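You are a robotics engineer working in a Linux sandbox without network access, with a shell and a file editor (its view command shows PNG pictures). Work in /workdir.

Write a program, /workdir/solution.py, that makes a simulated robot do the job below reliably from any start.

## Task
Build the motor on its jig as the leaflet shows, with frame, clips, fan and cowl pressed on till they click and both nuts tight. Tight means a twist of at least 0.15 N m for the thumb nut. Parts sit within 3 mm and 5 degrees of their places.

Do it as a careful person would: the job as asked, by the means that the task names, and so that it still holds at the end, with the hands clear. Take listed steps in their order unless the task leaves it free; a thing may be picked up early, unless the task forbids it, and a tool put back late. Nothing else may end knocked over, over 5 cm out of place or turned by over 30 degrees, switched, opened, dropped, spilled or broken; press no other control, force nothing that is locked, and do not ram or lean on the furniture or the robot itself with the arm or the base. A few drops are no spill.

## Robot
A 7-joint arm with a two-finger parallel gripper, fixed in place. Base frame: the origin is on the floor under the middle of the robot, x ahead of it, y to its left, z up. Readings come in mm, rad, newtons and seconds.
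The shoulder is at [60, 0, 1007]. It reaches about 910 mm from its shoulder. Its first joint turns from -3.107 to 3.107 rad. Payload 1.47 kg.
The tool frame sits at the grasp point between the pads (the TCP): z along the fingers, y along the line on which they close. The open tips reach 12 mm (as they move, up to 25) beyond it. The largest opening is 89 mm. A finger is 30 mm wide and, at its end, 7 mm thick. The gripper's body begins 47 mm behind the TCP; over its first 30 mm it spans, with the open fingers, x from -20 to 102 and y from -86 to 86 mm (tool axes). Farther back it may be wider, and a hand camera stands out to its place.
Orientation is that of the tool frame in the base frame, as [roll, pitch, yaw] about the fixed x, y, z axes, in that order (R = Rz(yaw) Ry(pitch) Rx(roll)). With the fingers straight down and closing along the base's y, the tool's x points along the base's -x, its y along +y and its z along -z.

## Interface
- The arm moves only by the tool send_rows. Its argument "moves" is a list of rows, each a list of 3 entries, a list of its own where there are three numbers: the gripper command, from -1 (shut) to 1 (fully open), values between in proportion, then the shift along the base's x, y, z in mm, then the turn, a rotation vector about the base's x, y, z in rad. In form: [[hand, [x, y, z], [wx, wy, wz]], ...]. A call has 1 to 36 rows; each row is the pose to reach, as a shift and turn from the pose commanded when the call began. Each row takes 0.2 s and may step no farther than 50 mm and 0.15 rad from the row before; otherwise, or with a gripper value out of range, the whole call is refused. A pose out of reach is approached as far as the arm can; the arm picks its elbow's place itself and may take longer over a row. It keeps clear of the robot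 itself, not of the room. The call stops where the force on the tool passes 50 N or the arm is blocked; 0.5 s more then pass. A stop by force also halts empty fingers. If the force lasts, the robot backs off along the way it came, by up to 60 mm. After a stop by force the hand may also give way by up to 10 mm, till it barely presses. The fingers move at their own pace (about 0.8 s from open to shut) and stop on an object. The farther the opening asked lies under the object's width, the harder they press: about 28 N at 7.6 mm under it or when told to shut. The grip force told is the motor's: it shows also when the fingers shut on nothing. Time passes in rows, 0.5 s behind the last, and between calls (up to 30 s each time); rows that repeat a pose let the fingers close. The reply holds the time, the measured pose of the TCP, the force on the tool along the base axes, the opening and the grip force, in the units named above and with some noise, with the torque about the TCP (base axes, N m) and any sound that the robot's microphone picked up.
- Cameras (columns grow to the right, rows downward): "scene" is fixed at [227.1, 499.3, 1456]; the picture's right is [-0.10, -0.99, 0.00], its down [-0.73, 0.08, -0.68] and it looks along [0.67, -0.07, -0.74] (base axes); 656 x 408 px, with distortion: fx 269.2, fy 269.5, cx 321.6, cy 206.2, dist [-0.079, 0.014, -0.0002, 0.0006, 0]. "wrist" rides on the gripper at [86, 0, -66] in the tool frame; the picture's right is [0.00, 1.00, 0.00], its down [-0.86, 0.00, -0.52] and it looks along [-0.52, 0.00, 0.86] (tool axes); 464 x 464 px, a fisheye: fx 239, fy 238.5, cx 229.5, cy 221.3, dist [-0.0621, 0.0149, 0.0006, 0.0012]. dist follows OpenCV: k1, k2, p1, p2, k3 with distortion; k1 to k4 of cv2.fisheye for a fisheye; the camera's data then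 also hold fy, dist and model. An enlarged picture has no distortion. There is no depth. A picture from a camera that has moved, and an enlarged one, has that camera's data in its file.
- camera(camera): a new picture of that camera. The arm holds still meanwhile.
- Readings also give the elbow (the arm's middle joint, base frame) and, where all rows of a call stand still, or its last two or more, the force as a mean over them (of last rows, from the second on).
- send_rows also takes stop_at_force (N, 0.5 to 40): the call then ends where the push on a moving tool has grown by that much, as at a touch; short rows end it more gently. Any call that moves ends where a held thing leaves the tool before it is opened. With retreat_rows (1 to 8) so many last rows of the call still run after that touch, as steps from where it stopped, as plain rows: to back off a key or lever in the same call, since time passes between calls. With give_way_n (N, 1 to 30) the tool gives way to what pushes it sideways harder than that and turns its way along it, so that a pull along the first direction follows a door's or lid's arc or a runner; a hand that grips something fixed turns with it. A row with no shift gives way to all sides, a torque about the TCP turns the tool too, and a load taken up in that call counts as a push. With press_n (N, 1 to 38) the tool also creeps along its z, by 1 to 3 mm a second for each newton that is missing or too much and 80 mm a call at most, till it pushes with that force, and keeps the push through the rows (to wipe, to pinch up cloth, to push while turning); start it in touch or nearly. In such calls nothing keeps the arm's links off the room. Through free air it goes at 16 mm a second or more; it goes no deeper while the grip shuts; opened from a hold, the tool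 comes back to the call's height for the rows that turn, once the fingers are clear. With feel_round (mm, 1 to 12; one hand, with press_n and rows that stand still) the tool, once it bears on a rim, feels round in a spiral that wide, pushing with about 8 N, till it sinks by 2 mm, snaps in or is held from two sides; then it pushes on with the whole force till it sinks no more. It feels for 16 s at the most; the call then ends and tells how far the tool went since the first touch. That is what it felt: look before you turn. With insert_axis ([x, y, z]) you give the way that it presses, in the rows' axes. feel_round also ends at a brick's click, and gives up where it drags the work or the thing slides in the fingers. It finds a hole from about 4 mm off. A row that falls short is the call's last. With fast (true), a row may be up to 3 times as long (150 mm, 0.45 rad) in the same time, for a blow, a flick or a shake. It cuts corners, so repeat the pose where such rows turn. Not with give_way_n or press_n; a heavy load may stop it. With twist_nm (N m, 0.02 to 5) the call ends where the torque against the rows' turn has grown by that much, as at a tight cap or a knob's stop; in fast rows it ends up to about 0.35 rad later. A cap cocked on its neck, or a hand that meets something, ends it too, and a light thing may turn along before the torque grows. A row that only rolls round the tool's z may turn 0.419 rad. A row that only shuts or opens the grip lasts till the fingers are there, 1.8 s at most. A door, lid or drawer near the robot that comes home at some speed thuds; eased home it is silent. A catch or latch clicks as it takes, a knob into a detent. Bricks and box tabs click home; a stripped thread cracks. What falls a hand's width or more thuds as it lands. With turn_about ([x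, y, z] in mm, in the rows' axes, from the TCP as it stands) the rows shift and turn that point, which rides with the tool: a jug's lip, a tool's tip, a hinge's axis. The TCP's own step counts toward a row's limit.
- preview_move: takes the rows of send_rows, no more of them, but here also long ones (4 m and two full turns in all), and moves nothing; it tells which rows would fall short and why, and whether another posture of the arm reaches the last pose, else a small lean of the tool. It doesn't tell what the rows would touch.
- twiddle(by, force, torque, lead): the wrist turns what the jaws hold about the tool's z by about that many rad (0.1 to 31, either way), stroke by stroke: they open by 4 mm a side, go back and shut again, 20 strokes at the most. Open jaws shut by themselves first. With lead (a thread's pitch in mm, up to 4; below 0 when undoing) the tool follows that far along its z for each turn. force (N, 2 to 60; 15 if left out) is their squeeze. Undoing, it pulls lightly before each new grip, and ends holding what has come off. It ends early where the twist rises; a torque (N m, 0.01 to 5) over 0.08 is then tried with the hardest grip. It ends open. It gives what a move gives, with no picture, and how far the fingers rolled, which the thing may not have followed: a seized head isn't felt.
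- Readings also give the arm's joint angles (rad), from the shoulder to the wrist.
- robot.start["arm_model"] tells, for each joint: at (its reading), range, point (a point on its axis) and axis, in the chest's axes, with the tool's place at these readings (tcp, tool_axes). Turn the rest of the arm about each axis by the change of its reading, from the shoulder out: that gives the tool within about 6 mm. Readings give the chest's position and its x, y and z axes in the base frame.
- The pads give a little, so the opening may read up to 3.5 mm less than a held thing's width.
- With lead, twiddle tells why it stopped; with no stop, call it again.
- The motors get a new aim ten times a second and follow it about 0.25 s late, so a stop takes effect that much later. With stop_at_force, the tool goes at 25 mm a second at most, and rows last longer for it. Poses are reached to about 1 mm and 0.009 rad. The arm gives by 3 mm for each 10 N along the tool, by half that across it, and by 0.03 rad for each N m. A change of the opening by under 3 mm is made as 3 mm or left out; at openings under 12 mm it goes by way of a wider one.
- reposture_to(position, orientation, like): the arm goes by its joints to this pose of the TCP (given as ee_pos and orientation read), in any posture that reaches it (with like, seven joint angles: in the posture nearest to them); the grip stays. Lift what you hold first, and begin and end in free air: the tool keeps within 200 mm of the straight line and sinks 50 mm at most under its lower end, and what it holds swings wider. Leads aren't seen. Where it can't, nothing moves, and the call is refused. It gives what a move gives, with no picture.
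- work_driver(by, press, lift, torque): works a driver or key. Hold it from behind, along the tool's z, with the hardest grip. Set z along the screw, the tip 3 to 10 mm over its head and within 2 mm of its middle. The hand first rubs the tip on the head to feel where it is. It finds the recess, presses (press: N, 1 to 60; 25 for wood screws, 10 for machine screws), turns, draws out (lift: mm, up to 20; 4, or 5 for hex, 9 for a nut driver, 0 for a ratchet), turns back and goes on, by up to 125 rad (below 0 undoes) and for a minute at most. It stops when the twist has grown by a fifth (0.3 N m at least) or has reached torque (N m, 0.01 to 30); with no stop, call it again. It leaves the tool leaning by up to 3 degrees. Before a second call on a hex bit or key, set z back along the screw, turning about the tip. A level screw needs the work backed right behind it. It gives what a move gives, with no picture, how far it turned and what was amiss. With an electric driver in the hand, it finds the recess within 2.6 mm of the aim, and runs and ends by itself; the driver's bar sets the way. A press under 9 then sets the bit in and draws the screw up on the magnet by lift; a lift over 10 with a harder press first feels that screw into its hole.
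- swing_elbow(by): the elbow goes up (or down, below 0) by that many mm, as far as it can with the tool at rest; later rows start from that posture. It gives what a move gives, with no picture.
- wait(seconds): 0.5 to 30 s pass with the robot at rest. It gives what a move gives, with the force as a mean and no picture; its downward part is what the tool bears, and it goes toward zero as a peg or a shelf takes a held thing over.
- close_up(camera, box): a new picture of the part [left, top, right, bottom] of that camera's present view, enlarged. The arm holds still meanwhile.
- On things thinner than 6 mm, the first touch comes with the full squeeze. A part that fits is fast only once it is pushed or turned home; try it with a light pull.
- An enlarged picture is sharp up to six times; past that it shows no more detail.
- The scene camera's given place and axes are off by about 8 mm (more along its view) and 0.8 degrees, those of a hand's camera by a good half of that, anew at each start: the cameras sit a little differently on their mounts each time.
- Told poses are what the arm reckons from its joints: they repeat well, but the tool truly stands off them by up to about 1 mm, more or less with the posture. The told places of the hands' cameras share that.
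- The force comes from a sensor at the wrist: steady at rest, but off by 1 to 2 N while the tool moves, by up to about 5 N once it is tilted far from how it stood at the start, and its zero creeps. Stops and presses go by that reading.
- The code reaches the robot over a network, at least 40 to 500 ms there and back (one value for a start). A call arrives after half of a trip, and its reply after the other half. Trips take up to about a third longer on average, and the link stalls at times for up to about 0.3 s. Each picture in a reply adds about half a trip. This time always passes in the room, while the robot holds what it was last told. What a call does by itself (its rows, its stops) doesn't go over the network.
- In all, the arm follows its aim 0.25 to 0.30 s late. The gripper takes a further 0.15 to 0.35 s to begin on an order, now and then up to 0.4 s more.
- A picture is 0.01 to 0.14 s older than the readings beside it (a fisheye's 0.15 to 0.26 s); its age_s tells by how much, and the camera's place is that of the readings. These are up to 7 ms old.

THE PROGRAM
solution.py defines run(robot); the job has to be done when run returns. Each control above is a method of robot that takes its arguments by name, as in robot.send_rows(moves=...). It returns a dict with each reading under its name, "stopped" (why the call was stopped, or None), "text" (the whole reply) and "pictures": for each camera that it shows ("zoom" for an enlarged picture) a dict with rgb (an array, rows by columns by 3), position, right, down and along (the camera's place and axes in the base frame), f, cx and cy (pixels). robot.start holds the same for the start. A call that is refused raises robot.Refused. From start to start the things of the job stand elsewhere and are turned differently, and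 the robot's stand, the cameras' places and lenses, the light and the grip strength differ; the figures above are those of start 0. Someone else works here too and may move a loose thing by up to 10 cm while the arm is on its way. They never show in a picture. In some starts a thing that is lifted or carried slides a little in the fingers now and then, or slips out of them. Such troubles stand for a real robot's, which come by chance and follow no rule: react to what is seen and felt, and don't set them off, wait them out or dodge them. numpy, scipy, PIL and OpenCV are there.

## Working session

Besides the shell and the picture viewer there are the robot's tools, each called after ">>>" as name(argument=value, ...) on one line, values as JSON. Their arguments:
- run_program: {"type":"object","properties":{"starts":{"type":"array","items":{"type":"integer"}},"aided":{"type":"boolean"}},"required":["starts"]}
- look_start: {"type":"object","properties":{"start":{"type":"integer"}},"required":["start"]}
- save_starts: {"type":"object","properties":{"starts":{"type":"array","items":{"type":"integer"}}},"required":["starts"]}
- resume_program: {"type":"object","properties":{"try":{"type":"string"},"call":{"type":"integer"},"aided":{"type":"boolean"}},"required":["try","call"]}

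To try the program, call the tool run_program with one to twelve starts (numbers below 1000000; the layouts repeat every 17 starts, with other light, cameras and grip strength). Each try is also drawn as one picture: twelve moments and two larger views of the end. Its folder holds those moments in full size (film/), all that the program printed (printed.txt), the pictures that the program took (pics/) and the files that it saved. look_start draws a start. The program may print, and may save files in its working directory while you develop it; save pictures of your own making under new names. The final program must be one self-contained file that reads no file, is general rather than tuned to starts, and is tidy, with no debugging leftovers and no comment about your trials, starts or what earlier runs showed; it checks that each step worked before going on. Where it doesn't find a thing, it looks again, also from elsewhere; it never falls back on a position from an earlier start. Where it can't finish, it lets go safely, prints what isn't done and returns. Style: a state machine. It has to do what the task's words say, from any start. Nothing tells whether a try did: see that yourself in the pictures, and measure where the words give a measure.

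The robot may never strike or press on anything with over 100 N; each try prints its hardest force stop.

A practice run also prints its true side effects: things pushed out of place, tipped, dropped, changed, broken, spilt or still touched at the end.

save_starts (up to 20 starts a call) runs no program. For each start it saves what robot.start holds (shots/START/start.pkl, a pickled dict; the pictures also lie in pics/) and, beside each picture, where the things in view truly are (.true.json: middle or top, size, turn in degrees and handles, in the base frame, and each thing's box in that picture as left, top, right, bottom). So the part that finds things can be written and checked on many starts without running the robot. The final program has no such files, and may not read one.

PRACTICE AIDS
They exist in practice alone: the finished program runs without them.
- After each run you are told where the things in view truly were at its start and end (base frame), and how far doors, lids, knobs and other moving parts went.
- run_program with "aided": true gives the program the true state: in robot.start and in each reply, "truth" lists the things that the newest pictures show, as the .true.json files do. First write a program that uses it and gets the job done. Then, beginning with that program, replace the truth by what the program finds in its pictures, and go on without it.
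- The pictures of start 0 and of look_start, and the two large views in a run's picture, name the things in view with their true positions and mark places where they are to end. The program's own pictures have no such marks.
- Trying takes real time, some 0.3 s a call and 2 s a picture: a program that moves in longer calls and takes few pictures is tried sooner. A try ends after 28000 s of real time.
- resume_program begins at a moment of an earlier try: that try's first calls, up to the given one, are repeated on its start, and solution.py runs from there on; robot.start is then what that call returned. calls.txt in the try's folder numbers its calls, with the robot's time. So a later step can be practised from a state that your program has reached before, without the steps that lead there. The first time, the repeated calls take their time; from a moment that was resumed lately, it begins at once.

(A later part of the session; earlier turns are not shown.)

```bash
cd /workdir; wc -l src/*.py dev/*.py dev/*.sh; cat dev/cfg.json; cat dev/build.sh; cat src/a_geom.py
```

```text
    90 src/a_geom.py
   368 src/b_shapes.py
   399 src/c_vision.py
   189 src/d_hand.py
   134 src/e_steps.py
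   579 src/f_job.py
    29 dev/c1.py
    20 dev/c2.py
    28 dev/c3.py
    23 dev/c4.py
    19 dev/circ.py
    29 dev/dims.py
   349 dev/e1.py
   497 dev/e2.py
    10 dev/ed.py
    28 dev/kin.py
    42 dev/lib0.py
  1759 dev/main.py
    14 dev/mont.py
    69 dev/off.py
    32 dev/sm.py
   154 dev/t_dev.py
    30 dev/t_survey.py
    75 dev/vis0.py
    18 dev/x1.py
    31 dev/x10.py
    15 dev/x11.py
    27 dev/x12.py
    11 dev/x13.py
    26 dev/x2.py
    19 dev/x3.py
    19 dev/x4.py
     7 dev/x5.py
     7 dev/x6.py
    16 dev/x7.py
    16 dev/x7b.py
    14 dev/x8.py
    14 dev/x9.py
    12 dev/y1.py
     6 dev/y2.py
    19 dev/y3.py
     6 dev/y4.py
    27 dev/y5.py
    32 dev/y6.py
     5 dev/build.sh
     3 dev/go.sh
     2 dev/lg.sh
     3 dev/lg2.sh
     4 dev/ov.sh
  5325 total
{"drops":[15,2,5,1,6,17,18,7,9,3,14,11]}
#!/bin/bash
cd /workdir
cat src/[a-z]_*.py > dev/main.py
if [ -n "$1" ]; then cat dev/main.py dev/$1 > solution.py; else cp dev/main.py solution.py; fi
python3 -m py_compile solution.py
"""Builds the leaflet's small motor on its jig.

The hand camera is calibrated on the jig, the bench is searched for the parts, and a state machine
takes each part through find, pick, carry, fit and check. Parts are located by fitting their edges
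to close-ups. Lengths are in mm and angles in rad; poses are 4 x 4 matrices in the base frame.
"""
from dataclasses import dataclass, replace
from functools import cached_property
from itertools import product

import cv2
import numpy as np
from scipy.ndimage import maximum_filter1d
from scipy.optimize import least_squares
from scipy.spatial import cKDTree
from scipy.spatial.transform import Rotation

PI = np.pi
DEG = PI / 180


class Trouble(Exception):
    """Something did not go as it should; the message says what."""


# ------------------------------------------------------------------------------------------ poses

def pose(position=(0, 0, 0), yaw=0.0, lean=(0, 0, 0)):
    """The pose at a position, turned by the rotation vector lean and then by yaw about the vertical."""
    out = np.eye(4)
    out[:3, :3] = (Rotation.from_rotvec([0, 0, yaw]) * Rotation.from_rotvec(lean)).as_matrix()
    out[:3, 3] = position
    return out


def shift(x=0.0, y=0.0, z=0.0):
    return pose((x, y, z))


def inverse(frame):
    return np.linalg.inv(frame)


def carry(frame, points):
    """Points of a frame, in the frame that it is given in."""
    return np.asarray(points, float) @ frame[:3, :3].T + frame[:3, 3]


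def turn_of(matrix):
    return Rotation.from_matrix(matrix[:3, :3]).as_rotvec()


def yaw_of(frame):
    return np.arctan2(frame[1, 0], frame[0, 0])


def tilt_of(frame):
    return np.arccos(np.clip(frame[2, 2], -1, 1))


def wrap(angle, period=2 * PI):
    return (angle + period / 2) % period - period / 2


def heading(angle):
    return np.array([np.cos(angle), np.sin(angle), 0.0])


def gap(first, second):
    """The level distance between two poses."""
    return np.linalg.norm(first[:2, 3] - second[:2, 3])


def upright(frame):
    return pose(frame[:3, 3], yaw_of(frame))


def leaning(x=0.0, y=0.0, z=0.0):
    """A turn by so many degrees about the z axis, then about the y axis and then about the x axis."""
    return pose(lean=Rotation.from_euler("zyx", (z, y, x), degrees=True).as_rotvec())


FINGERS_DOWN = np.diag([1.0, -1.0, -1.0, 1.0])


def tool_pose(position, yaw, tilt=0.0):
    """The tool with its camera's side towards yaw; with tilt the fingers point that way as well."""
    return pose(position, yaw, (0, -tilt, 0)) @ FINGERS_DOWN
```

```bash
cd /workdir; cat src/b_shapes.py
```

```text
# ----------------------------------------------------------------------------------------- shapes
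# An outline is a function that gives the signed distance from it, below zero inside.

def disc(radius, x0=0.0, y0=0.0):
    return lambda x, y: np.hypot(x - x0, y - y0) - radius


def box(length, width, x0=0.0, y0=0.0):
    return lambda x, y: np.maximum(abs(x - x0) - length / 2, abs(y - y0) - width / 2)


def wedge(half_angle):
    """A sector about the y axis."""
    return lambda x, y: abs(x) * np.cos(half_angle) - y * np.sin(half_angle)


def mirrored(outline):
    return lambda x, y: outline(abs(x), abs(y))


def joined(*outlines):
    return lambda x, y: np.min([outline(x, y) for outline in outlines], axis=0)


def common(*outlines):
    return lambda x, y: np.max([outline(x, y) for outline in outlines], axis=0)


def without(outline, *holes):
    return lambda x, y: np.maximum(outline(x, y), -joined(*holes)(x, y))


def ring(outer, inner):
    return without(disc(outer), disc(inner))


STUD = 43.0                     # from the motor's axis to each stud
FLANK = np.arcsin(18 / STUD)    # slant of a flange's flat sides


def flange(x, y):
    """The lozenge of the end shields and the brush plate."""
    x, y = abs(x), abs(y)
    along = x * np.cos(FLANK) - y * np.sin(FLANK)
    flat = x * np.sin(FLANK) + y * np.cos(FLANK) - 29
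    end = np.where(along > STUD * np.cos(FLANK), np.hypot(x - STUD, y) - 11, flat)
    return np.where(along < 0, np.hypot(x, y) - 29, end)


def normals(outline, points, step=0.01):
    x, y = points.T
    slope = np.c_[outline(x + step, y) - outline(x - step, y), outline(x, y + step) - outline(x, y - step)]
    return slope / np.maximum(np.linalg.norm(slope, axis=1, keepdims=True), 1e-9)


class Prism:
    """An outline drawn out from foot to top. From above, its top rim, its sides and its base may show as clean edges."""

    def __init__(self, outline, foot, top, rim=True, sides=False, base=False):
        self.outline, self.foot, self.top, self.shows_sides = outline, foot, top, sides
        self.levels = [top] * rim + [foot] * base

    @cached_property
    def loops(self):
        """Points along the outline, with their normals."""
        grid = np.arange(-80, 80, 0.2)
        inside = (self.outline(*np.meshgrid(grid, grid)) < 0).astype(np.uint8)
        loops = []
        for contour in cv2.findContours(inside, cv2.RETR_LIST, cv2.CHAIN_APPROX_NONE)[0]:
            points = grid[contour[:, 0]]
            for _ in range(2):
                points = points - normals(self.outline, points) * self.outline(*points.T)[:, None]
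            loops.append((points, normals(self.outline, points)))
        return loops

    def rim(self, levels):
        """Points and directions along its level edges, away from corners."""
        edges = [np.zeros((0, 6))]
        for height in levels:
            for points, normal in self.loops:
                smooth = (np.roll(normal, 5, 0) * np.roll(normal, -5, 0)).sum(1) > 0.6
                keep = np.flatnonzero(smooth)[::int(np.clip(len(points) / 60, 3, 12))]
                level = np.zeros(len(keep))
                edges.append(np.c_[points[keep], level + height, -normal[keep, 1], normal[keep, 0], level])
        return np.vstack(edges)

    def silhouette(self, eye):
        """Points and directions along the upright edges that bound it as seen from eye."""
        edges = [np.zeros((0, 6))]
        heights = np.arange(self.foot + 1.2, self.top - 1, np.clip((self.top - self.foot) / 20, 0.7, 1.5))
        for points, normal in self.loops:
            facing = (normal * (points - eye[:2])).sum(1) < 0
            for index in np.flatnonzero(facing != np.roll(facing, 1)):
                edges.append(np.array([[*points[index], z, 0, 0, 1] for z in heights]).reshape(-1, 6))
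        return np.vstack(edges)

    def skin(self, spacing):
        """Points all over its sides and its ends."""
        around = np.vstack([points[::round(spacing / 0.25)] for points, _ in self.loops])
        x, y = (axis.ravel() for axis in np.meshgrid(*[np.arange(-80, 80, spacing)] * 2))
        heights = np.linspace(self.foot, self.top, int((self.top - self.foot) / spacing) + 2)
        return np.vstack([np.c_[x, y, 0 * x + z][self.outline(x, y) < 0] for z in (self.foot, self.top)]
                         + [np.c_[around, np.full(len(around), z)] for z in heights])


class Shape:
    """A thing's prisms. The one with index face is its most telling top face, and paint is that face's colour.

    It looks the same after a turn by period (0 for a round thing), and upside down as well if it is reversible.
    Fallen over, it lies in one of the rests, which are given as for leaning().
    """

    def __init__(self, name, prisms, paint=None, period=0.0, face=0, reversible=False, rests=()):
        self.name, self.prisms, self.paint, self.period = name, prisms, paint, period
        self.face = prisms[face]
        self.height = max(prism.top for prism in prisms)
        self.flips = [pose()] + [shift(z=self.height) @ leaning(y=180)] * reversible
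        self.rests = [pose()] + [leaning(*rest) for rest in rests]

    @cached_property
    def rims(self):
        return np.vstack([prism.rim(prism.levels) for prism in self.prisms])

    @cached_property
    def all_rims(self):
        """Its level edges, save those that another prism covers or nearly repeats."""
        rims = []
        for prism, up in product(self.prisms, (1, -1)):
            rim = prism.rim([prism.top if up > 0 else prism.foot])
            inward = np.c_[-rim[:, 4], rim[:, 3], np.full(len(rim), up)]
            keep = ~self.holds(rim[:, :3] + 0.6 * inward)
            for other, edges in rims:
                if len(edges) and abs(edges[0, 2] - rim[0, 2]) < 1.5:
                    keep &= abs(other.outline(rim[:, 0], rim[:, 1])) > 1.5
            rims.append((prism, rim[keep]))
        return np.vstack([edges for _, edges in rims])

    @cached_property
    def cloud(self):
        return np.vstack([prism.skin(3.0) for prism in self.prisms])

    @cached_property
    def skin(self):
        return np.vstack([prism.skin(1.0) for prism in self.prisms])

    @cached_property
    def radius(self):
        return np.linalg.norm(self.cloud[:, :2], axis=1).max()

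    @cached_property
    def centre(self):
        """About its centre of mass."""
        return self.skin.mean(0)

    @cached_property
    def size(self):
        """How far it reaches from its centre."""
        return np.linalg.norm(self.cloud - self.centre, axis=1).max()

    @cached_property
    def middle(self):
        spots = self.spots(-np.inf, 0)
        return (spots.min(0) + spots.max(0)) / 2

    def holds(self, points, margin=0.0):
        """Which of the points (in its own frame) lie inside it, grown by the margin."""
        inside = np.zeros(points.shape[:-1], bool)
        for prism in self.prisms:
            level = (points[..., 2] > prism.foot - margin) & (points[..., 2] < prism.top + margin)
            inside[level] |= prism.outline(points[level][:, 0], points[level][:, 1]) < margin
        return inside

    def hides(self, points, eye):
        """Which of the points it hides from the eye, all in its own frame."""
        rays = eye - points
        start = 0.8 / np.linalg.norm(rays, axis=1)
        leave = (np.linalg.norm(points[:, :2], axis=1) + self.radius) / (np.linalg.norm(rays[:, :2], axis=1) + 1e-9)
        hidden = np.zeros(len(points), bool)
        for prism in self.prisms:
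            ends = (np.array([[prism.foot + 0.15], [prism.top - 0.15]]) - points[:, 2]) / (rays[:, 2] + 1e-9)
            low, high = np.maximum(ends.min(0), start), np.minimum(ends.max(0), np.minimum(leave, 1.0))
            open_to = np.flatnonzero((high > low) & ~hidden)
            shares = low[open_to] + np.linspace(0, 1, 20)[:, None] ** 2 * (high - low)[open_to]
            x, y = (points[open_to, :2] + shares[..., None] * rays[open_to, :2]).transpose(2, 0, 1)
            hidden[open_to] = (prism.outline(x, y) < -0.15).any(0)
        return hidden

    def edges(self, eye, complete):
        """Its clean edges as seen from above, or all its edges."""
        sides = [prism.silhouette(eye) for prism in self.prisms if complete or prism.shows_sides]
        return np.vstack([self.all_rims if complete else self.rims] + sides)

    def spots(self, low, high):
        """Points on the plane of its face whose distance from the face's outline lies between low and high."""
        grid = np.linspace(-1, 1, 48) * (self.radius + max(high, 0))
        x, y = (axis.ravel() for axis in np.meshgrid(grid, grid))
        distance = self.face.outline(x, y)
        keep = (distance > low) & (distance < high)
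        return np.c_[x[keep], y[keep], np.full(keep.sum(), self.face.top)]


@dataclass
class Paint:
    """A colour: the logarithms of red and of blue over green, and the range of brightness beside the bench's."""
    red: float
    blue: float
    spread: float
    darkest: float = 0.0
    lightest: float = 9.0


METAL = Paint(0.0, -0.01, 0.08, darkest=0.85)
PLASTIC = Paint(0.0, -0.01, 0.09)
BLACK = Paint(0.02, 0.01, 0.09, lightest=0.85)
BLUE = Paint(-0.31, 0.34, 0.17)
ORANGE = Paint(0.54, -0.52, 0.17)
COPPER = Paint(0.38, -0.28, 0.2)
BRASS = Paint(0.23, -0.7, 0.18)
BROWN = Paint(0.33, -0.17, 0.11)
RED = Paint(0.55, -0.07, 0.2)

STUD_HOLES = mirrored(disc(3.5, STUD))
LUGS = joined(disc(29), mirrored(disc(10, STUD)), box(2 * STUD, 16))

JIG = Shape("jig", [
    Prism(box(155.4, 103.6), -34, -25.05),
    Prism(joined(ring(25.9, 9), mirrored(disc(7.8, STUD))), -25.05, -1.05),
    Prism(mirrored(disc(3, 33.7, 21.2)), -25, 10, rim=False)], BLACK, PI)
DRIVE_SHIELD = Shape("drive end shield", [
    Prism(without(flange, disc(6.5)), 0, 7.5, rim=False),
    Prism(without(flange, disc(13.2)), 7.5, 9.8, rim=False),
    Prism(flange, 9.7, 9.8),
    Prism(ring(24.1, 14.15), 9.8, 13.9),
    Prism(mirrored(disc(3, STUD)), 9.8, 24, rim=False)], METAL, PI, face=2, rests=[(180, 0)])
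FAN_SHIELD = Shape("fan end shield", [
    Prism(without(flange, disc(6.5), STUD_HOLES), 0, 11.9),
    Prism(ring(25.7, 23.6), 11.9, 15.7)], METAL, PI, rests=[(180, 0)])
BEARING = Shape("bearing", [
    Prism(ring(10.7, 7.41), 7.9, 8),
    Prism(ring(13, 5.2), 0, 7.9, rim=False, sides=True)], RED, reversible=True, rests=[(90, 0)])
FRAME = Shape("frame", [
    Prism(without(LUGS, disc(24.95)), 52, 59.6),
    Prism(ring(29, 25), 0, 52, rim=False, sides=True),
    Prism(mirrored(without(disc(10, STUD), disc(3.35, STUD))), 0, 7.8),
    Prism(mirrored(disc(3, STUD)), 59.6, 110, rim=False, sides=True)], BLUE, PI,
    rests=[(90, 0, roll) for roll in range(-24, 25, 12)])
MAGNET = Shape("magnet", [
    Prism(common(ring(24.05, 18.65), wedge(53.8 * DEG)), 0, 54, base=True),
    Prism(common(ring(24.45, 18.3), wedge(55.5 * DEG)), 1, 53, rim=False, sides=True)], BLACK, 2 * PI,
    reversible=True, rests=[(90, 0), (-90, 0)])
ARMATURE = Shape("armature", [
    Prism(disc(17.3), 47.5, 81.2, sides=True, base=True),
    Prism(disc(15), 81.2, 81.3),
    Prism(disc(13), 81.3, 88, rim=False),
    Prism(disc(10), 88, 109.4, sides=True),
    Prism(disc(7), 109.4, 115.5),
    Prism(disc(5), 115.5, 129.1, sides=True),
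    Prism(disc(4), 129.1, 144.7, sides=True),
    Prism(disc(2.8), 144.7, 146),
    Prism(disc(5), 0, 47.5, rim=False)], COPPER, face=1, rests=[(76, 0), (90, 0), (101, 0)])
BRUSH_PLATE = Shape("brush plate", [
    Prism(without(flange, disc(11.9), STUD_HOLES), 0, 6),
    Prism(mirrored(without(box(14, 14.6, 0, 20.3), box(10.8, 16, 0, 18))), 6, 11, rim=False)], BROWN, PI,
    rests=[(180, 0)])
BRUSH = Shape("brush", [Prism(box(9.8, 14.5), 0, 13.5, sides=True, base=True)], BLACK, PI,
              reversible=True, rests=[(90, 0), (0, 90)])
CLIP = Shape("clip", [
    Prism(box(19.2, 13.1), 14.6, 16.9),
    Prism(mirrored(box(2.1, 13.1, 8.5)), 0, 14.6, rim=False, sides=True)], ORANGE, PI,
    rests=[(90, 0), (0, 90), (180, 0)])
SLEEVE = Shape("sleeve", [Prism(ring(7.47, 4.24), 0, 20)], METAL, reversible=True, rests=[(90, 0)])
NUT = Shape("thumb nut", [
    Prism(ring(10.75, 3.33), 14, 15),
    Prism(ring(11.4, 3.33), 7.5, 14, rim=False),
    Prism(ring(7.3, 4.0), 0, 7, rim=False)], BRASS, rests=[(90, 0), (180, 0)])
FAN = Shape("fan", [
    Prism(ring(22.46, 20.89), 0, 13.9),
    Prism(ring(8, 4.13), 0, 14.9),
    Prism(ring(22.4, 4.2), 0, 13.4, rim=False)], PLASTIC, face=2, rests=[(90, 0), (180, 0)])
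COWL = Shape("cowl", [
    Prism(ring(28.8, 26.2), 0, 24),
    Prism(joined(disc(6.35), ring(12.03, 10.15), ring(17.57, 15.55), ring(23.07, 21.03)), 22, 24),
    Prism(disc(28.7), 22.1, 23.9, rim=False)], BLACK, face=2, rests=[(90, 0), (180, 0)])


def holder(length, width, radius, height):
    """A bolted plate with a post on it."""
    bolts = mirrored(disc(6, length / 2 - 11, width / 2 - 11))
    return Shape("holder", [Prism(box(length, width), 0, 8), Prism(bolts, 8, 12), Prism(disc(radius), 8, height)])


HOLDERS = {BEARING: holder(84, 84, 9, 27), BRUSH_PLATE: holder(140, 84, 17, 24), ARMATURE: holder(72, 72, 17, 45)}
STORED = {BEARING: 18.0, BRUSH_PLATE: 18.0, ARMATURE: 8.0}      # how high their holders keep these over the bench


def tip_reach(width):
    """How far the finger tips stand beyond the TCP at an opening; the fingers swing on 55 mm links."""
    return np.sqrt(55 ** 2 - (width / 2 - 9) ** 2) - 29.8


def hand_blocks(width):
    """One side of the hand as blocks in the tool's frame, a little oversize: their least and greatest x, y and z."""
    tip, inner = tip_reach(width), width / 2
    return np.array([
        [(-15.5, inner - 0.8, tip - 12), (15.5, inner + 8.2, tip + 0.5)],
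        [(-16, inner - 0.8, tip - 30), (16, inner + 14.2, tip - 12)],
        [(-18, inner - 1, tip - 48), (18, inner + 30, tip - 30)],
        [(-21, inner - 1, -47), (21, inner + 45, tip - 48)],
        [(-22, -86, -150), (22, 86, -45)],
        [(0, -35, -150), (104, 35, -45)],
        [(-42, -55, -300), (60, 55, -77)]])


def fingers(width):
    """The fingers and the palm as a shape in the tool's frame."""
    shape = Shape("fingers", [Prism(mirrored(box(*(high - low)[:2], *(high + low)[:2] / 2)), low[2], high[2])
                              for low, high in hand_blocks(width)[:5]])
    shape.radius = 90.0
    return shape


def clearance(tool, width, points):
    """How near the hand comes to the points on its way along its fingers to a pose."""
    local = carry(inverse(tool), points)
    local[:, 1] = abs(local[:, 1])
    return min(np.c_[low[:2] - local[:, :2], local - high].max(1).min(initial=np.inf) for low, high in hand_blocks(width))


def underside(tool, width):
    """The height of the hand's lowest corner."""
    up = tool[2, :3].copy()
    up[1] = -abs(up[1])
    return tool[2, 3] + (hand_blocks(width) * up).min(1).sum(1).min()


@dataclass(eq=False)
class Thing:
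    """A shape somewhere, and how well the pictures bear that out (0 to 1). A stray may lie any way up."""
    shape: Shape
    pose: np.ndarray
    score: float = 1.0
    stray: bool = False

    @property
    def middle(self):
        """The middle of its face, or a stray's centre."""
        return carry(self.pose, self.shape.centre if self.stray else self.shape.middle)

    @property
    def cloud(self):
        return carry(self.pose, self.shape.cloud)

    @property
    def bottom(self):
        return self.cloud[:, 2].min()

    @property
    def bounds(self):
        """Points that a picture of it should take in."""
        rims = self.shape.rims[:, :3]
        return self.cloud if self.stray else carry(self.pose, np.vstack([rims, rims * [1, 1, 0]]))

    def holds(self, points, margin=0.0):
        return self.shape.holds(carry(inverse(self.pose), points), margin)

    def moved(self, frame, score=1.0):
        return replace(self, pose=frame, score=score)
```

```bash
cd /workdir; cat src/c_vision.py
```

```text
# ----------------------------------------------------------------------------------------- vision

class View:
    """A picture of the hand camera, with the camera's pose corrected by the calibration."""

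    def __init__(self, picture, tool, width):
        self.picture, self.tool, self.width = picture, tool, width
        self.image = cv2.GaussianBlur(picture["rgb"].astype(np.float32), (0, 0), 0.7)
        axes = np.array([picture["right"], picture["down"], picture["along"]]).T
        self.told = pose(picture["position"], lean=turn_of(axes))
        self.camera, self.edge_maps = self.told, {}

    def correct(self, mount, bias):
        self.camera = shift(*-bias) @ self.told @ mount
        return self

    @property
    def eye(self):
        return self.camera[:3, 3]

    def project(self, points):
        return lens(self.picture, (points - self.eye) @ self.camera[:3, :3])

    def inside(self, pixels, border=3):
        size = np.array(self.image.shape[1::-1])
        return ((pixels > border) & (pixels < size - 1 - border)).all(-1)

    def sample(self, pixels):
        """The colours at a table of pixels."""
        grid = pixels.astype(np.float32)
        return cv2.remap(self.image, grid[..., 0], grid[..., 1], cv2.INTER_CUBIC, borderMode=cv2.BORDER_REPLICATE)

    def visible(self, points, screens):
        """Which points are in the picture and hidden neither by the fingers nor by the things in screens."""
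        free = self.inside(self.project(points))
        for screen in [Thing(fingers(self.width), self.tool), *screens]:
            to_screen = inverse(screen.pose)
            free[free] = ~screen.shape.hides(carry(to_screen, points[free]), carry(to_screen, self.eye))
        return free

    def edges_of(self, thing, screens=()):
        """The thing's edge points, in its own frame, that should show."""
        edges = thing.shape.edges(carry(inverse(thing.pose), self.eye), thing.stray)
        return edges[self.visible(carry(thing.pose, edges[:, :3]), [thing, *screens])]

    def edge_map(self, blur):
        blur = round(blur, 1)
        if blur not in self.edge_maps:
            self.edge_maps[blur] = edge_directions(self.image, blur, np.ones(self.image.shape[:2], bool))
        return self.edge_maps[blur]

    def scale(self, point):
        """Pixels per mm at a point."""
        return self.picture["f"] / ((point - self.eye) @ self.camera[:3, 2])

    def trace(self, frame, edges, reach):
        """Looks across each edge point for the picture's edge: its pixel, the direction across, and if one is there."""
        points = carry(frame, edges[:, :3])
        pixels = self.project(points)
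        along = self.project(points + 0.1 * edges[:, 3:] @ frame[:3, :3].T) - pixels
        along /= np.maximum(np.linalg.norm(along, axis=1, keepdims=True), 1e-9)
        across = np.c_[along[:, 1], -along[:, 0]]
        steps = np.arange(-reach - 1, reach + 1.01, 0.5)
        line = pixels[:, None] + steps[:, None] * across[:, None]
        profile = np.mean([self.sample(line + side * along[:, None]) for side in (-2, -1, 0, 1, 2)], axis=0)
        slope = np.linalg.norm(profile[:, 2:] - profile[:, :-2], axis=2)
        before, here, after, steps = slope[:, :-2], slope[:, 1:-1], slope[:, 2:], steps[2:-2]
        merit = ((here >= before) & (here >= after)) * np.sqrt(here) * np.exp(-0.5 * (steps / (0.8 * reach)) ** 2)
        pick = np.arange(len(edges)), merit.argmax(1)
        bend = np.minimum(before[pick] - 2 * here[pick] + after[pick], -1e-6)
        offset = steps[pick[1]] + np.clip(0.25 * (before[pick] - after[pick]) / bend, -0.5, 0.5)
        return pixels + offset[:, None] * across, across, (merit[pick] > 0) & (here[pick] > 2.5)

    def misfit(self, frame, edges, trace):
        """How many pixels each traced edge lies from where the frame puts it."""
        pixels, across, found = trace
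        return ((self.project(carry(frame, edges[:, :3])) - pixels) * across).sum(1)[found]

    def tints(self, points, screens):
        """The tints at those of the points that show."""
        pixels = self.project(points)
        return tint_of(self.sample(pixels[None])[0])[self.visible(points, screens)]


def lens(picture, points):
    """The pixels of points given in the camera's own axes."""
    flat, depth = points[..., :2], points[..., 2:]
    if picture.get("model") == "fisheye":
        radius = np.maximum(np.linalg.norm(flat, axis=-1, keepdims=True), 1e-9)
        angle = np.arctan2(radius, depth)
        flat = flat / radius * angle * np.polyval([*picture["dist"][::-1], 1], angle ** 2)
    else:
        flat = flat / np.maximum(depth, 1e-3)
    return flat * [picture["f"], picture.get("fy", picture["f"])] + [picture["cx"], picture["cy"]]


def edge_directions(image, blur, known):
    """The cosine and sine of twice the direction across the picture's edges, fading to zero where there is none."""
    logs = np.log(cv2.GaussianBlur(image, (0, 0), blur) + 25) * np.float32(max(blur, 1.0) / 32)
    dx, dy = cv2.Scharr(logs, -1, 1, 0), cv2.Scharr(logs, -1, 0, 1)
    xx, yy, xy = (dx * dx).sum(2), (dy * dy).sum(2), (dx * dy).sum(2)
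    floor = 0.02 ** 2 + 4 * np.median((xx + yy)[known]) if known.any() else 1.0
    weight = (known / (xx + yy + floor)).astype(np.float32)
    return (xx - yy) * weight, 2 * xy * weight


def tint_of(colours):
    """The logarithms of red and of blue over green."""
    logs = np.log(np.maximum(colours, 0) + 2)
    return logs[..., ::2] - logs[..., 1:2]


def closeness(tints, tint, spread):
    return np.exp(-(((tints - tint) ** 2).sum(-1) / (1.3 * spread) ** 2) ** 2).astype(np.float32)


@dataclass
class Palette:
    """The tints that the camera gives to the jig's neutral grey and to the bench."""
    grey: np.ndarray
    bench: np.ndarray

    def share(self, view, thing, screens):
        """How much of what shows of the thing has its colour."""
        tints, paint = view.tints(thing.cloud, [thing, *screens]), thing.shape.paint
        return closeness(tints - self.grey, [paint.red, paint.blue], paint.spread).sum() / max(len(tints), 1)


class Plan:
    """A picture redrawn on a square of a plane (the frame's x and y), as maps of edge directions and colours."""

    def __init__(self, view, frame, half, cell, palette=None):
        self.view, self.frame, self.cell, self.palette = view, frame, cell, palette
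        self.count = int(half / cell)
        grid = np.arange(-self.count, self.count + 1) * cell
        x, y = np.meshgrid(grid, grid)
        pixels = view.project(carry(frame, np.stack([x, y, 0 * x], -1)))
        fineness = view.scale(frame[:3, 3]) * cell
        image = cv2.GaussianBlur(view.image, (0, 0), max(0.5 * fineness, 0.3))
        image = cv2.remap(image, *pixels.astype(np.float32).transpose(2, 0, 1), cv2.INTER_LINEAR,
                          borderMode=cv2.BORDER_REPLICATE)
        self.known = view.inside(pixels)
        self.directions = edge_directions(image, 0.7, self.known)
        if palette:
            image = cv2.GaussianBlur(image, (0, 0), 0.7)
            self.tints, light = tint_of(image), image.mean(2)
            self.shade = np.log(light + 5)
            self.bench = closeness(self.tints, palette.bench, 0.08) * self.known
            around = [cv2.GaussianBlur(layer, (0, 0), 15 / cell) for layer in (light * self.bench, self.bench)]
            self.light = light * (around[1] + 1e-6) / (around[0] + 1e-6 * light + 1e-9)

    def painted(self, paint):
        """Where the plan has that colour, 0 to 1."""
        fit_light = np.clip(np.minimum(self.light - paint.darkest, paint.lightest - self.light) * 5 + 1, 0, 1)
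        return closeness(self.tints - self.palette.grey, [paint.red, paint.blue], paint.spread) * fit_light * self.known

    def covered(self, things):
        """Where the plan shows any of the things."""
        eye = carry(inverse(self.frame), self.view.eye)
        mask = np.zeros(self.known.shape, np.uint8)
        for thing in things:
            points = carry(inverse(self.frame), thing.cloud)
            spots = eye[:2] + (points[:, :2] - eye[:2]) * eye[2] / (eye[2] - points[:, 2:])
            cells = np.round(spots / self.cell).astype(int) + self.count
            column, row = cells[((cells >= 0) & (cells < len(mask))).all(1)].T
            mask[row, column] = 1
        return cv2.dilate(mask, np.ones([2 * round(3 / self.cell) + 1] * 2, np.uint8)) > 0

    def newcomers(self, earlier, gone, known, shape):
        """Points on the plane where the shape may have come to lie since an earlier plan from the same place.

        The things in gone were in that one, and those in known are in this one.
        """
        both = self.known & earlier.known
        shade = self.shade - earlier.shade
        change = np.maximum(np.linalg.norm(self.tints - earlier.tints, axis=2) / 0.1,
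                            abs(shade - np.median(shade[both])) / 0.4)
        new = ((change > 1) | earlier.covered(gone)) & (self.bench < 0.5) & both & ~self.covered(known)
        new = cv2.morphologyEx(new.astype(np.float32), cv2.MORPH_OPEN, np.ones((2, 2)))
        heat = cv2.GaussianBlur(new * (0.4 + self.painted(shape.paint)), (0, 0), 0.4 * shape.size / self.cell)
        rows, columns = np.indices(heat.shape)
        spots = []
        while heat.max() > 0.1 and len(spots) < 3:
            row, column = np.unravel_index(heat.argmax(), heat.shape)
            spots.append(carry(self.frame, ((column - self.count) * self.cell, (row - self.count) * self.cell, 0)))
            heat[np.hypot(rows - row, columns - column) * self.cell < 1.2 * shape.size] = 0
        return spots

    def search(self, shape, level, yaws, count=1, within=np.inf, on_bench=False):
        """The places where the shape matches best, with its foot at that level over the plane.

        Its rims have to show as edges. With a palette, its face must also have its colour, and the ground
        beside it must not (or must be bare bench).
        """
        eye = carry(inverse(self.frame), self.view.eye)
        grow = eye[2] / (eye[2] - level - shape.face.top)
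        rims = shape.rims[abs(shape.rims[:, 2] - shape.face.top) < 2.5]
        size = int((shape.radius + 6) * grow / self.cell) + 2
        x, y = np.meshgrid(*[np.arange(-size, size + 1) * self.cell / grow] * 2)
        if self.palette:
            paint = self.painted(shape.paint)
            ground = self.bench if on_bench else 1 - paint

        def mean_over(layer, kernel):
            return cv2.filter2D(layer.astype(np.float32), -1, kernel.astype(np.float32), borderType=cv2.BORDER_CONSTANT)

        best, best_yaw = np.full(self.known.shape, -1.0), np.zeros(self.known.shape)
        for yaw in yaws:
            turn = pose(yaw=yaw)[:2, :2]
            column, row = (np.round(rims[:, :2] @ turn.T * grow / self.cell).astype(int) + size).T
            double = 2 * (np.arctan2(rims[:, 4], rims[:, 3]) + yaw + PI / 2)
            match = 0
            for direction, weight in zip(self.directions, (np.cos(double), np.sin(double))):
                kernel = np.zeros(x.shape)
                np.add.at(kernel, (row, column), weight / len(rims))
                match = match + mean_over(direction, kernel)
            if self.palette:
                distance = shape.face.outline(*(np.stack([x, y], -1) @ turn).transpose(2, 0, 1))
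                face, beside = distance < -0.5, (distance > 2.5) & (distance < 6)
                colour = mean_over(paint, face / face.sum()) * mean_over(ground, beside / beside.sum())
                match = np.sqrt(np.maximum(match, 0) * np.maximum(colour, 0))
            best_yaw[match > best] = yaw
            best = np.maximum(best, match)
        rows, columns = np.indices(best.shape)
        best[np.hypot(rows - self.count, columns - self.count) * self.cell > within] = -1
        things = []
        for _ in range(count):
            row, column = np.unravel_index(best.argmax(), best.shape)
            spot = eye[:2] + ((np.array([column, row]) - self.count) * self.cell - eye[:2]) / grow
            things.append(Thing(shape, self.frame @ pose((*spot, level), best_yaw[row, column]), best[row, column]))
            best[np.hypot(rows - row, columns - column) * self.cell < max(8.0, 0.4 * shape.radius)] = -1
        return things


def yaws_of(shape, cell, span=None):
    """Turns to try for a shape on a map with such cells: all, or those within span of zero."""
    if not shape.period:
        return [0.0]
    span = shape.period / 2 if span is None else min(span, shape.period / 2)
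    count = int(np.ceil(span * shape.radius / (2.0 * cell)))
    return np.linspace(-span, span, 2 * count + 1)


def pivot_of(thing):
    return shift(*thing.middle)


def seek(view, thing, spans, screens=(), pivot=None, step=0.8):
    """The thing moved to where its edges match the view best, by at most spans along and about the pivot's axes."""
    pivot = pivot_of(thing) if pivot is None else pivot
    edges = view.edges_of(thing, screens)
    if len(edges) < 8:
        return thing.moved(thing.pose, 0.0)
    edges = edges[::len(edges) // 150 + 1]
    local = inverse(pivot) @ thing.pose
    points, along = carry(local, edges[:, :3]), edges[:, 3:] @ local[:3, :3].T
    scale = view.scale(pivot[:3, 3])
    step = max(step, 1 / scale)
    cosines, sines = view.edge_map(max(0.7, 0.55 * step * scale))
    levers = [1, 1, 1] + [np.linalg.norm(np.delete(points, axis, 1), axis=1).mean() for axis in range(3)]
    grids = [np.linspace(-span, span, 2 * int(np.ceil(span * lever / step)) + 1) for span, lever in zip(spans, levers)]
    shifts = np.array(list(product(*grids[:3])))
    best = -1.0, thing.pose
    for lean in product(*grids[3:]):
        turned = pivot @ pose(lean=lean)
        places = carry(turned, points)
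        run = view.project(places + 0.1 * along @ turned[:3, :3].T) - view.project(places)
        double = 2 * np.arctan2(run[:, 1], run[:, 0]) + PI
        pixels = view.project(places + (shifts @ pivot[:3, :3].T)[:, None])
        column, row = np.clip(pixels + 0.5, 0, np.array(cosines.shape[::-1]) - 1).astype(int).transpose(2, 0, 1)
        match = (cosines[row, column] * np.cos(double) + sines[row, column] * np.sin(double)).mean(1)
        match *= 1 - 0.1 * np.linalg.norm(np.c_[shifts, np.tile(lean, (len(shifts), 1))] / np.add(spans, 1e-9), axis=1)
        if match.max() > best[0]:
            best = match.max(), pivot @ pose(shifts[match.argmax()], lean=lean) @ local
    return thing.moved(best[1], float(best[0]))


def fit(views, thing, slack, screens=(), pivot=None, reach=1.2):
    """The thing moved onto its edges in the views. slack is the doubt about its pose along and about the pivot's axes.

    The score is the share of its edges that the pictures show in their places.
    """
    pivot = pivot_of(thing) if pivot is None else pivot
    local, slack = inverse(pivot) @ thing.pose, np.array(slack, float)

    def moved(change):
        return pivot @ pose(change[:3] * slack[:3], lean=change[3:] * slack[3:]) @ local

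    change = np.zeros(6)
    scale = views[0].scale(pivot[:3, 3])
    widest, blur = max(3.0, reach * scale), max(0.25, 0.08 * scale)
    for pixels in np.geomspace(widest, max(2.0, 0.4 * scale), 4):
        now = thing.moved(moved(change))
        edges = [view.edges_of(now, screens) for view in views]
        if min(map(len, edges)) < 8:
            return now.moved(now.pose, 0.0)
        traces = [view.trace(now.pose, points, pixels) for view, points in zip(views, edges)]

        def errors(guess):
            frame = moved(guess)
            misfits = np.concatenate([v.misfit(frame, e, t) for v, e, t in zip(views, edges, traces)])
            softened = np.sign(misfits) * np.sqrt(np.log1p((misfits / (pixels / 4)) ** 2)) * pixels / 4
            return np.r_[softened / blur * np.sqrt(15 / max(len(misfits), 15)), guess]

        change = least_squares(errors, change, method="lm", max_nfev=70, x_scale=1.0, ftol=1e-4).x
    result = moved(change)
    support = []
    for view, points in zip(views, edges):
        tolerance = max(0.8, 0.2 * scale)
        near = abs(view.misfit(result, points, view.trace(result, points, max(3.0, 2 * tolerance))))
        support.append((near < tolerance).sum() / len(points))
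    return thing.moved(result, float(np.mean(support)))


def locate(view, thing, doubt, screens=(), turn=6 * DEG):
    """A thing at a known height and lean as the view shows it, within doubt of where it is thought to be."""
    turns = thing.stray or thing.shape.period > 0
    near = seek(view, thing, (doubt, doubt, 0, 0, 0, turn * turns), screens)
    lean = 0.02 if thing.stray else 0.003
    return fit([view], near, (5, 5, 0.3, lean, lean, 0.2 * turns + 1e-5), screens)


def identify(views, shape, spot, screens):
    """The shape as it lies on or a little over a spot, any way up, according to two views."""
    step, doubt = np.clip(shape.size / 20, 0.9, 2.0), 6 + 0.3 * shape.size
    guesses = []
    for rest in shape.rests:
        period = shape.period if abs(rest[2, 2]) > 0.99 else PI * (1 + (len(shape.flips) == 1 or shape.period > PI))
        tries = []
        for yaw in np.arange(0, period or 1e-9, 7.5 * DEG):
            thing = Thing(shape, pose(yaw=yaw) @ rest, stray=True)
            thing.pose = shift(*spot[:2] - thing.middle[:2], spot[2] - thing.bottom) @ thing.pose
            tries.append(seek(views[0], thing, (doubt, doubt, 0, 0, 0, 0), step=step))
        scores = np.array([thing.score for thing in tries])
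        peaks = np.flatnonzero(scores >= maximum_filter1d(scores, 5, mode="wrap"))
        guesses += sorted((tries[index] for index in peaks), key=lambda thing: -thing.score)[:4]
    fits = []
    for guess in sorted(guesses, key=lambda thing: -thing.score)[:12]:
        guess = seek(views[0], guess, (step, step, 0, 0, 0, 9 * DEG), step=step / 2)
        sight = views[0].eye - guess.middle
        pivot = pose(guess.middle, lean=np.cross((0, 0, 1), sight) / np.linalg.norm(sight))
        propped = seek(views[1], guess, (0, 0, 14, 20 * DEG, 20 * DEG, 0), pivot=pivot, step=step)
        propped = seek(views[0], propped, (step, step, 0, 0, 0, 3 * DEG), step=step / 2)
        fits += [(1.0, fit(views, guess, (4, 4, 0.5, 0.02, 0.02, 0.2), screens, reach=2.2)),
                 (0.8, fit(views, propped, (4, 4, 4, 0.2, 0.2, 0.2), screens, reach=2.5))]

    def merit(entry):
        """How many edges a fit explains, weighed by how likely it is that the thing lies so."""
        weight, thing = entry
        thing.score = support(views, thing, screens)
        sunk = np.clip((spot[2] - 1.5 - thing.bottom) / 6, 0, 1)
        return weight * (1 - sunk) * (thing.score - 0.25) * sum(len(view.edges_of(thing, screens)) for view in views)

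    return max(sorted(fits, key=lambda entry: -entry[0] * entry[1].score)[:12], key=merit)[1]


def support(views, thing, screens):
    """The thing's score in views that may disagree by a fraction of a millimetre."""
    return np.mean([fit([view], thing, (0.5, 0.5, 0.2, 0.01, 0.01, 0.01), screens).score for view in views])


def candidates(view, centre, half, palette, shapes):
    """Places where the view may show each of the shapes, within half of a point on the bench."""
    plans = {cell: Plan(view, pose(centre), half, cell, palette) for cell in (1.0, 2.0)}
    finds = []
    for shape in shapes:
        cell = 2.0 if shape.radius > 24 and shape.period else 1.0
        level = STORED.get(shape, 0.0)
        things = plans[cell].search(shape, level, yaws_of(shape, 1.3 * cell), count=4, on_bench=shape not in STORED)
        finds += [(thing, view) for thing in things if thing.score > 0.25]
    return finds


def sort_out(finds, wanted, known):
    """The best of the finds: no more of a shape than wanted lists, and none in the place of another thing."""
    def clashes(thing, view, others):
        near = [other for other in others if gap(other.pose, thing.pose) < 160]
        return any(other.holds(thing.cloud, -0.5).mean() > 0.02 or not view.visible(thing.middle[None], [other])[0]
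                   or np.linalg.norm((other.middle - thing.middle)[:2]) < 10 for other in near)

    chosen = []
    queue = [(thing.score, False, thing, view) for thing, view in finds]
    while queue:
        queue.sort(key=lambda entry: entry[0])
        merit, fitted, thing, view = queue.pop()
        if merit < 0.35:
            break
        if sum(t.shape is thing.shape for t in chosen) >= wanted.count(thing.shape):
            continue
        if clashes(thing, view, known + chosen):
            continue
        if fitted:
            chosen.append(thing.moved(upright(thing.pose), merit))
        else:
            thing = locate(view, thing, 1 + 0.08 * thing.shape.height, turn=4 * DEG)
            queue.append((merit * np.sqrt(thing.score), True, thing, view))
    return chosen
```

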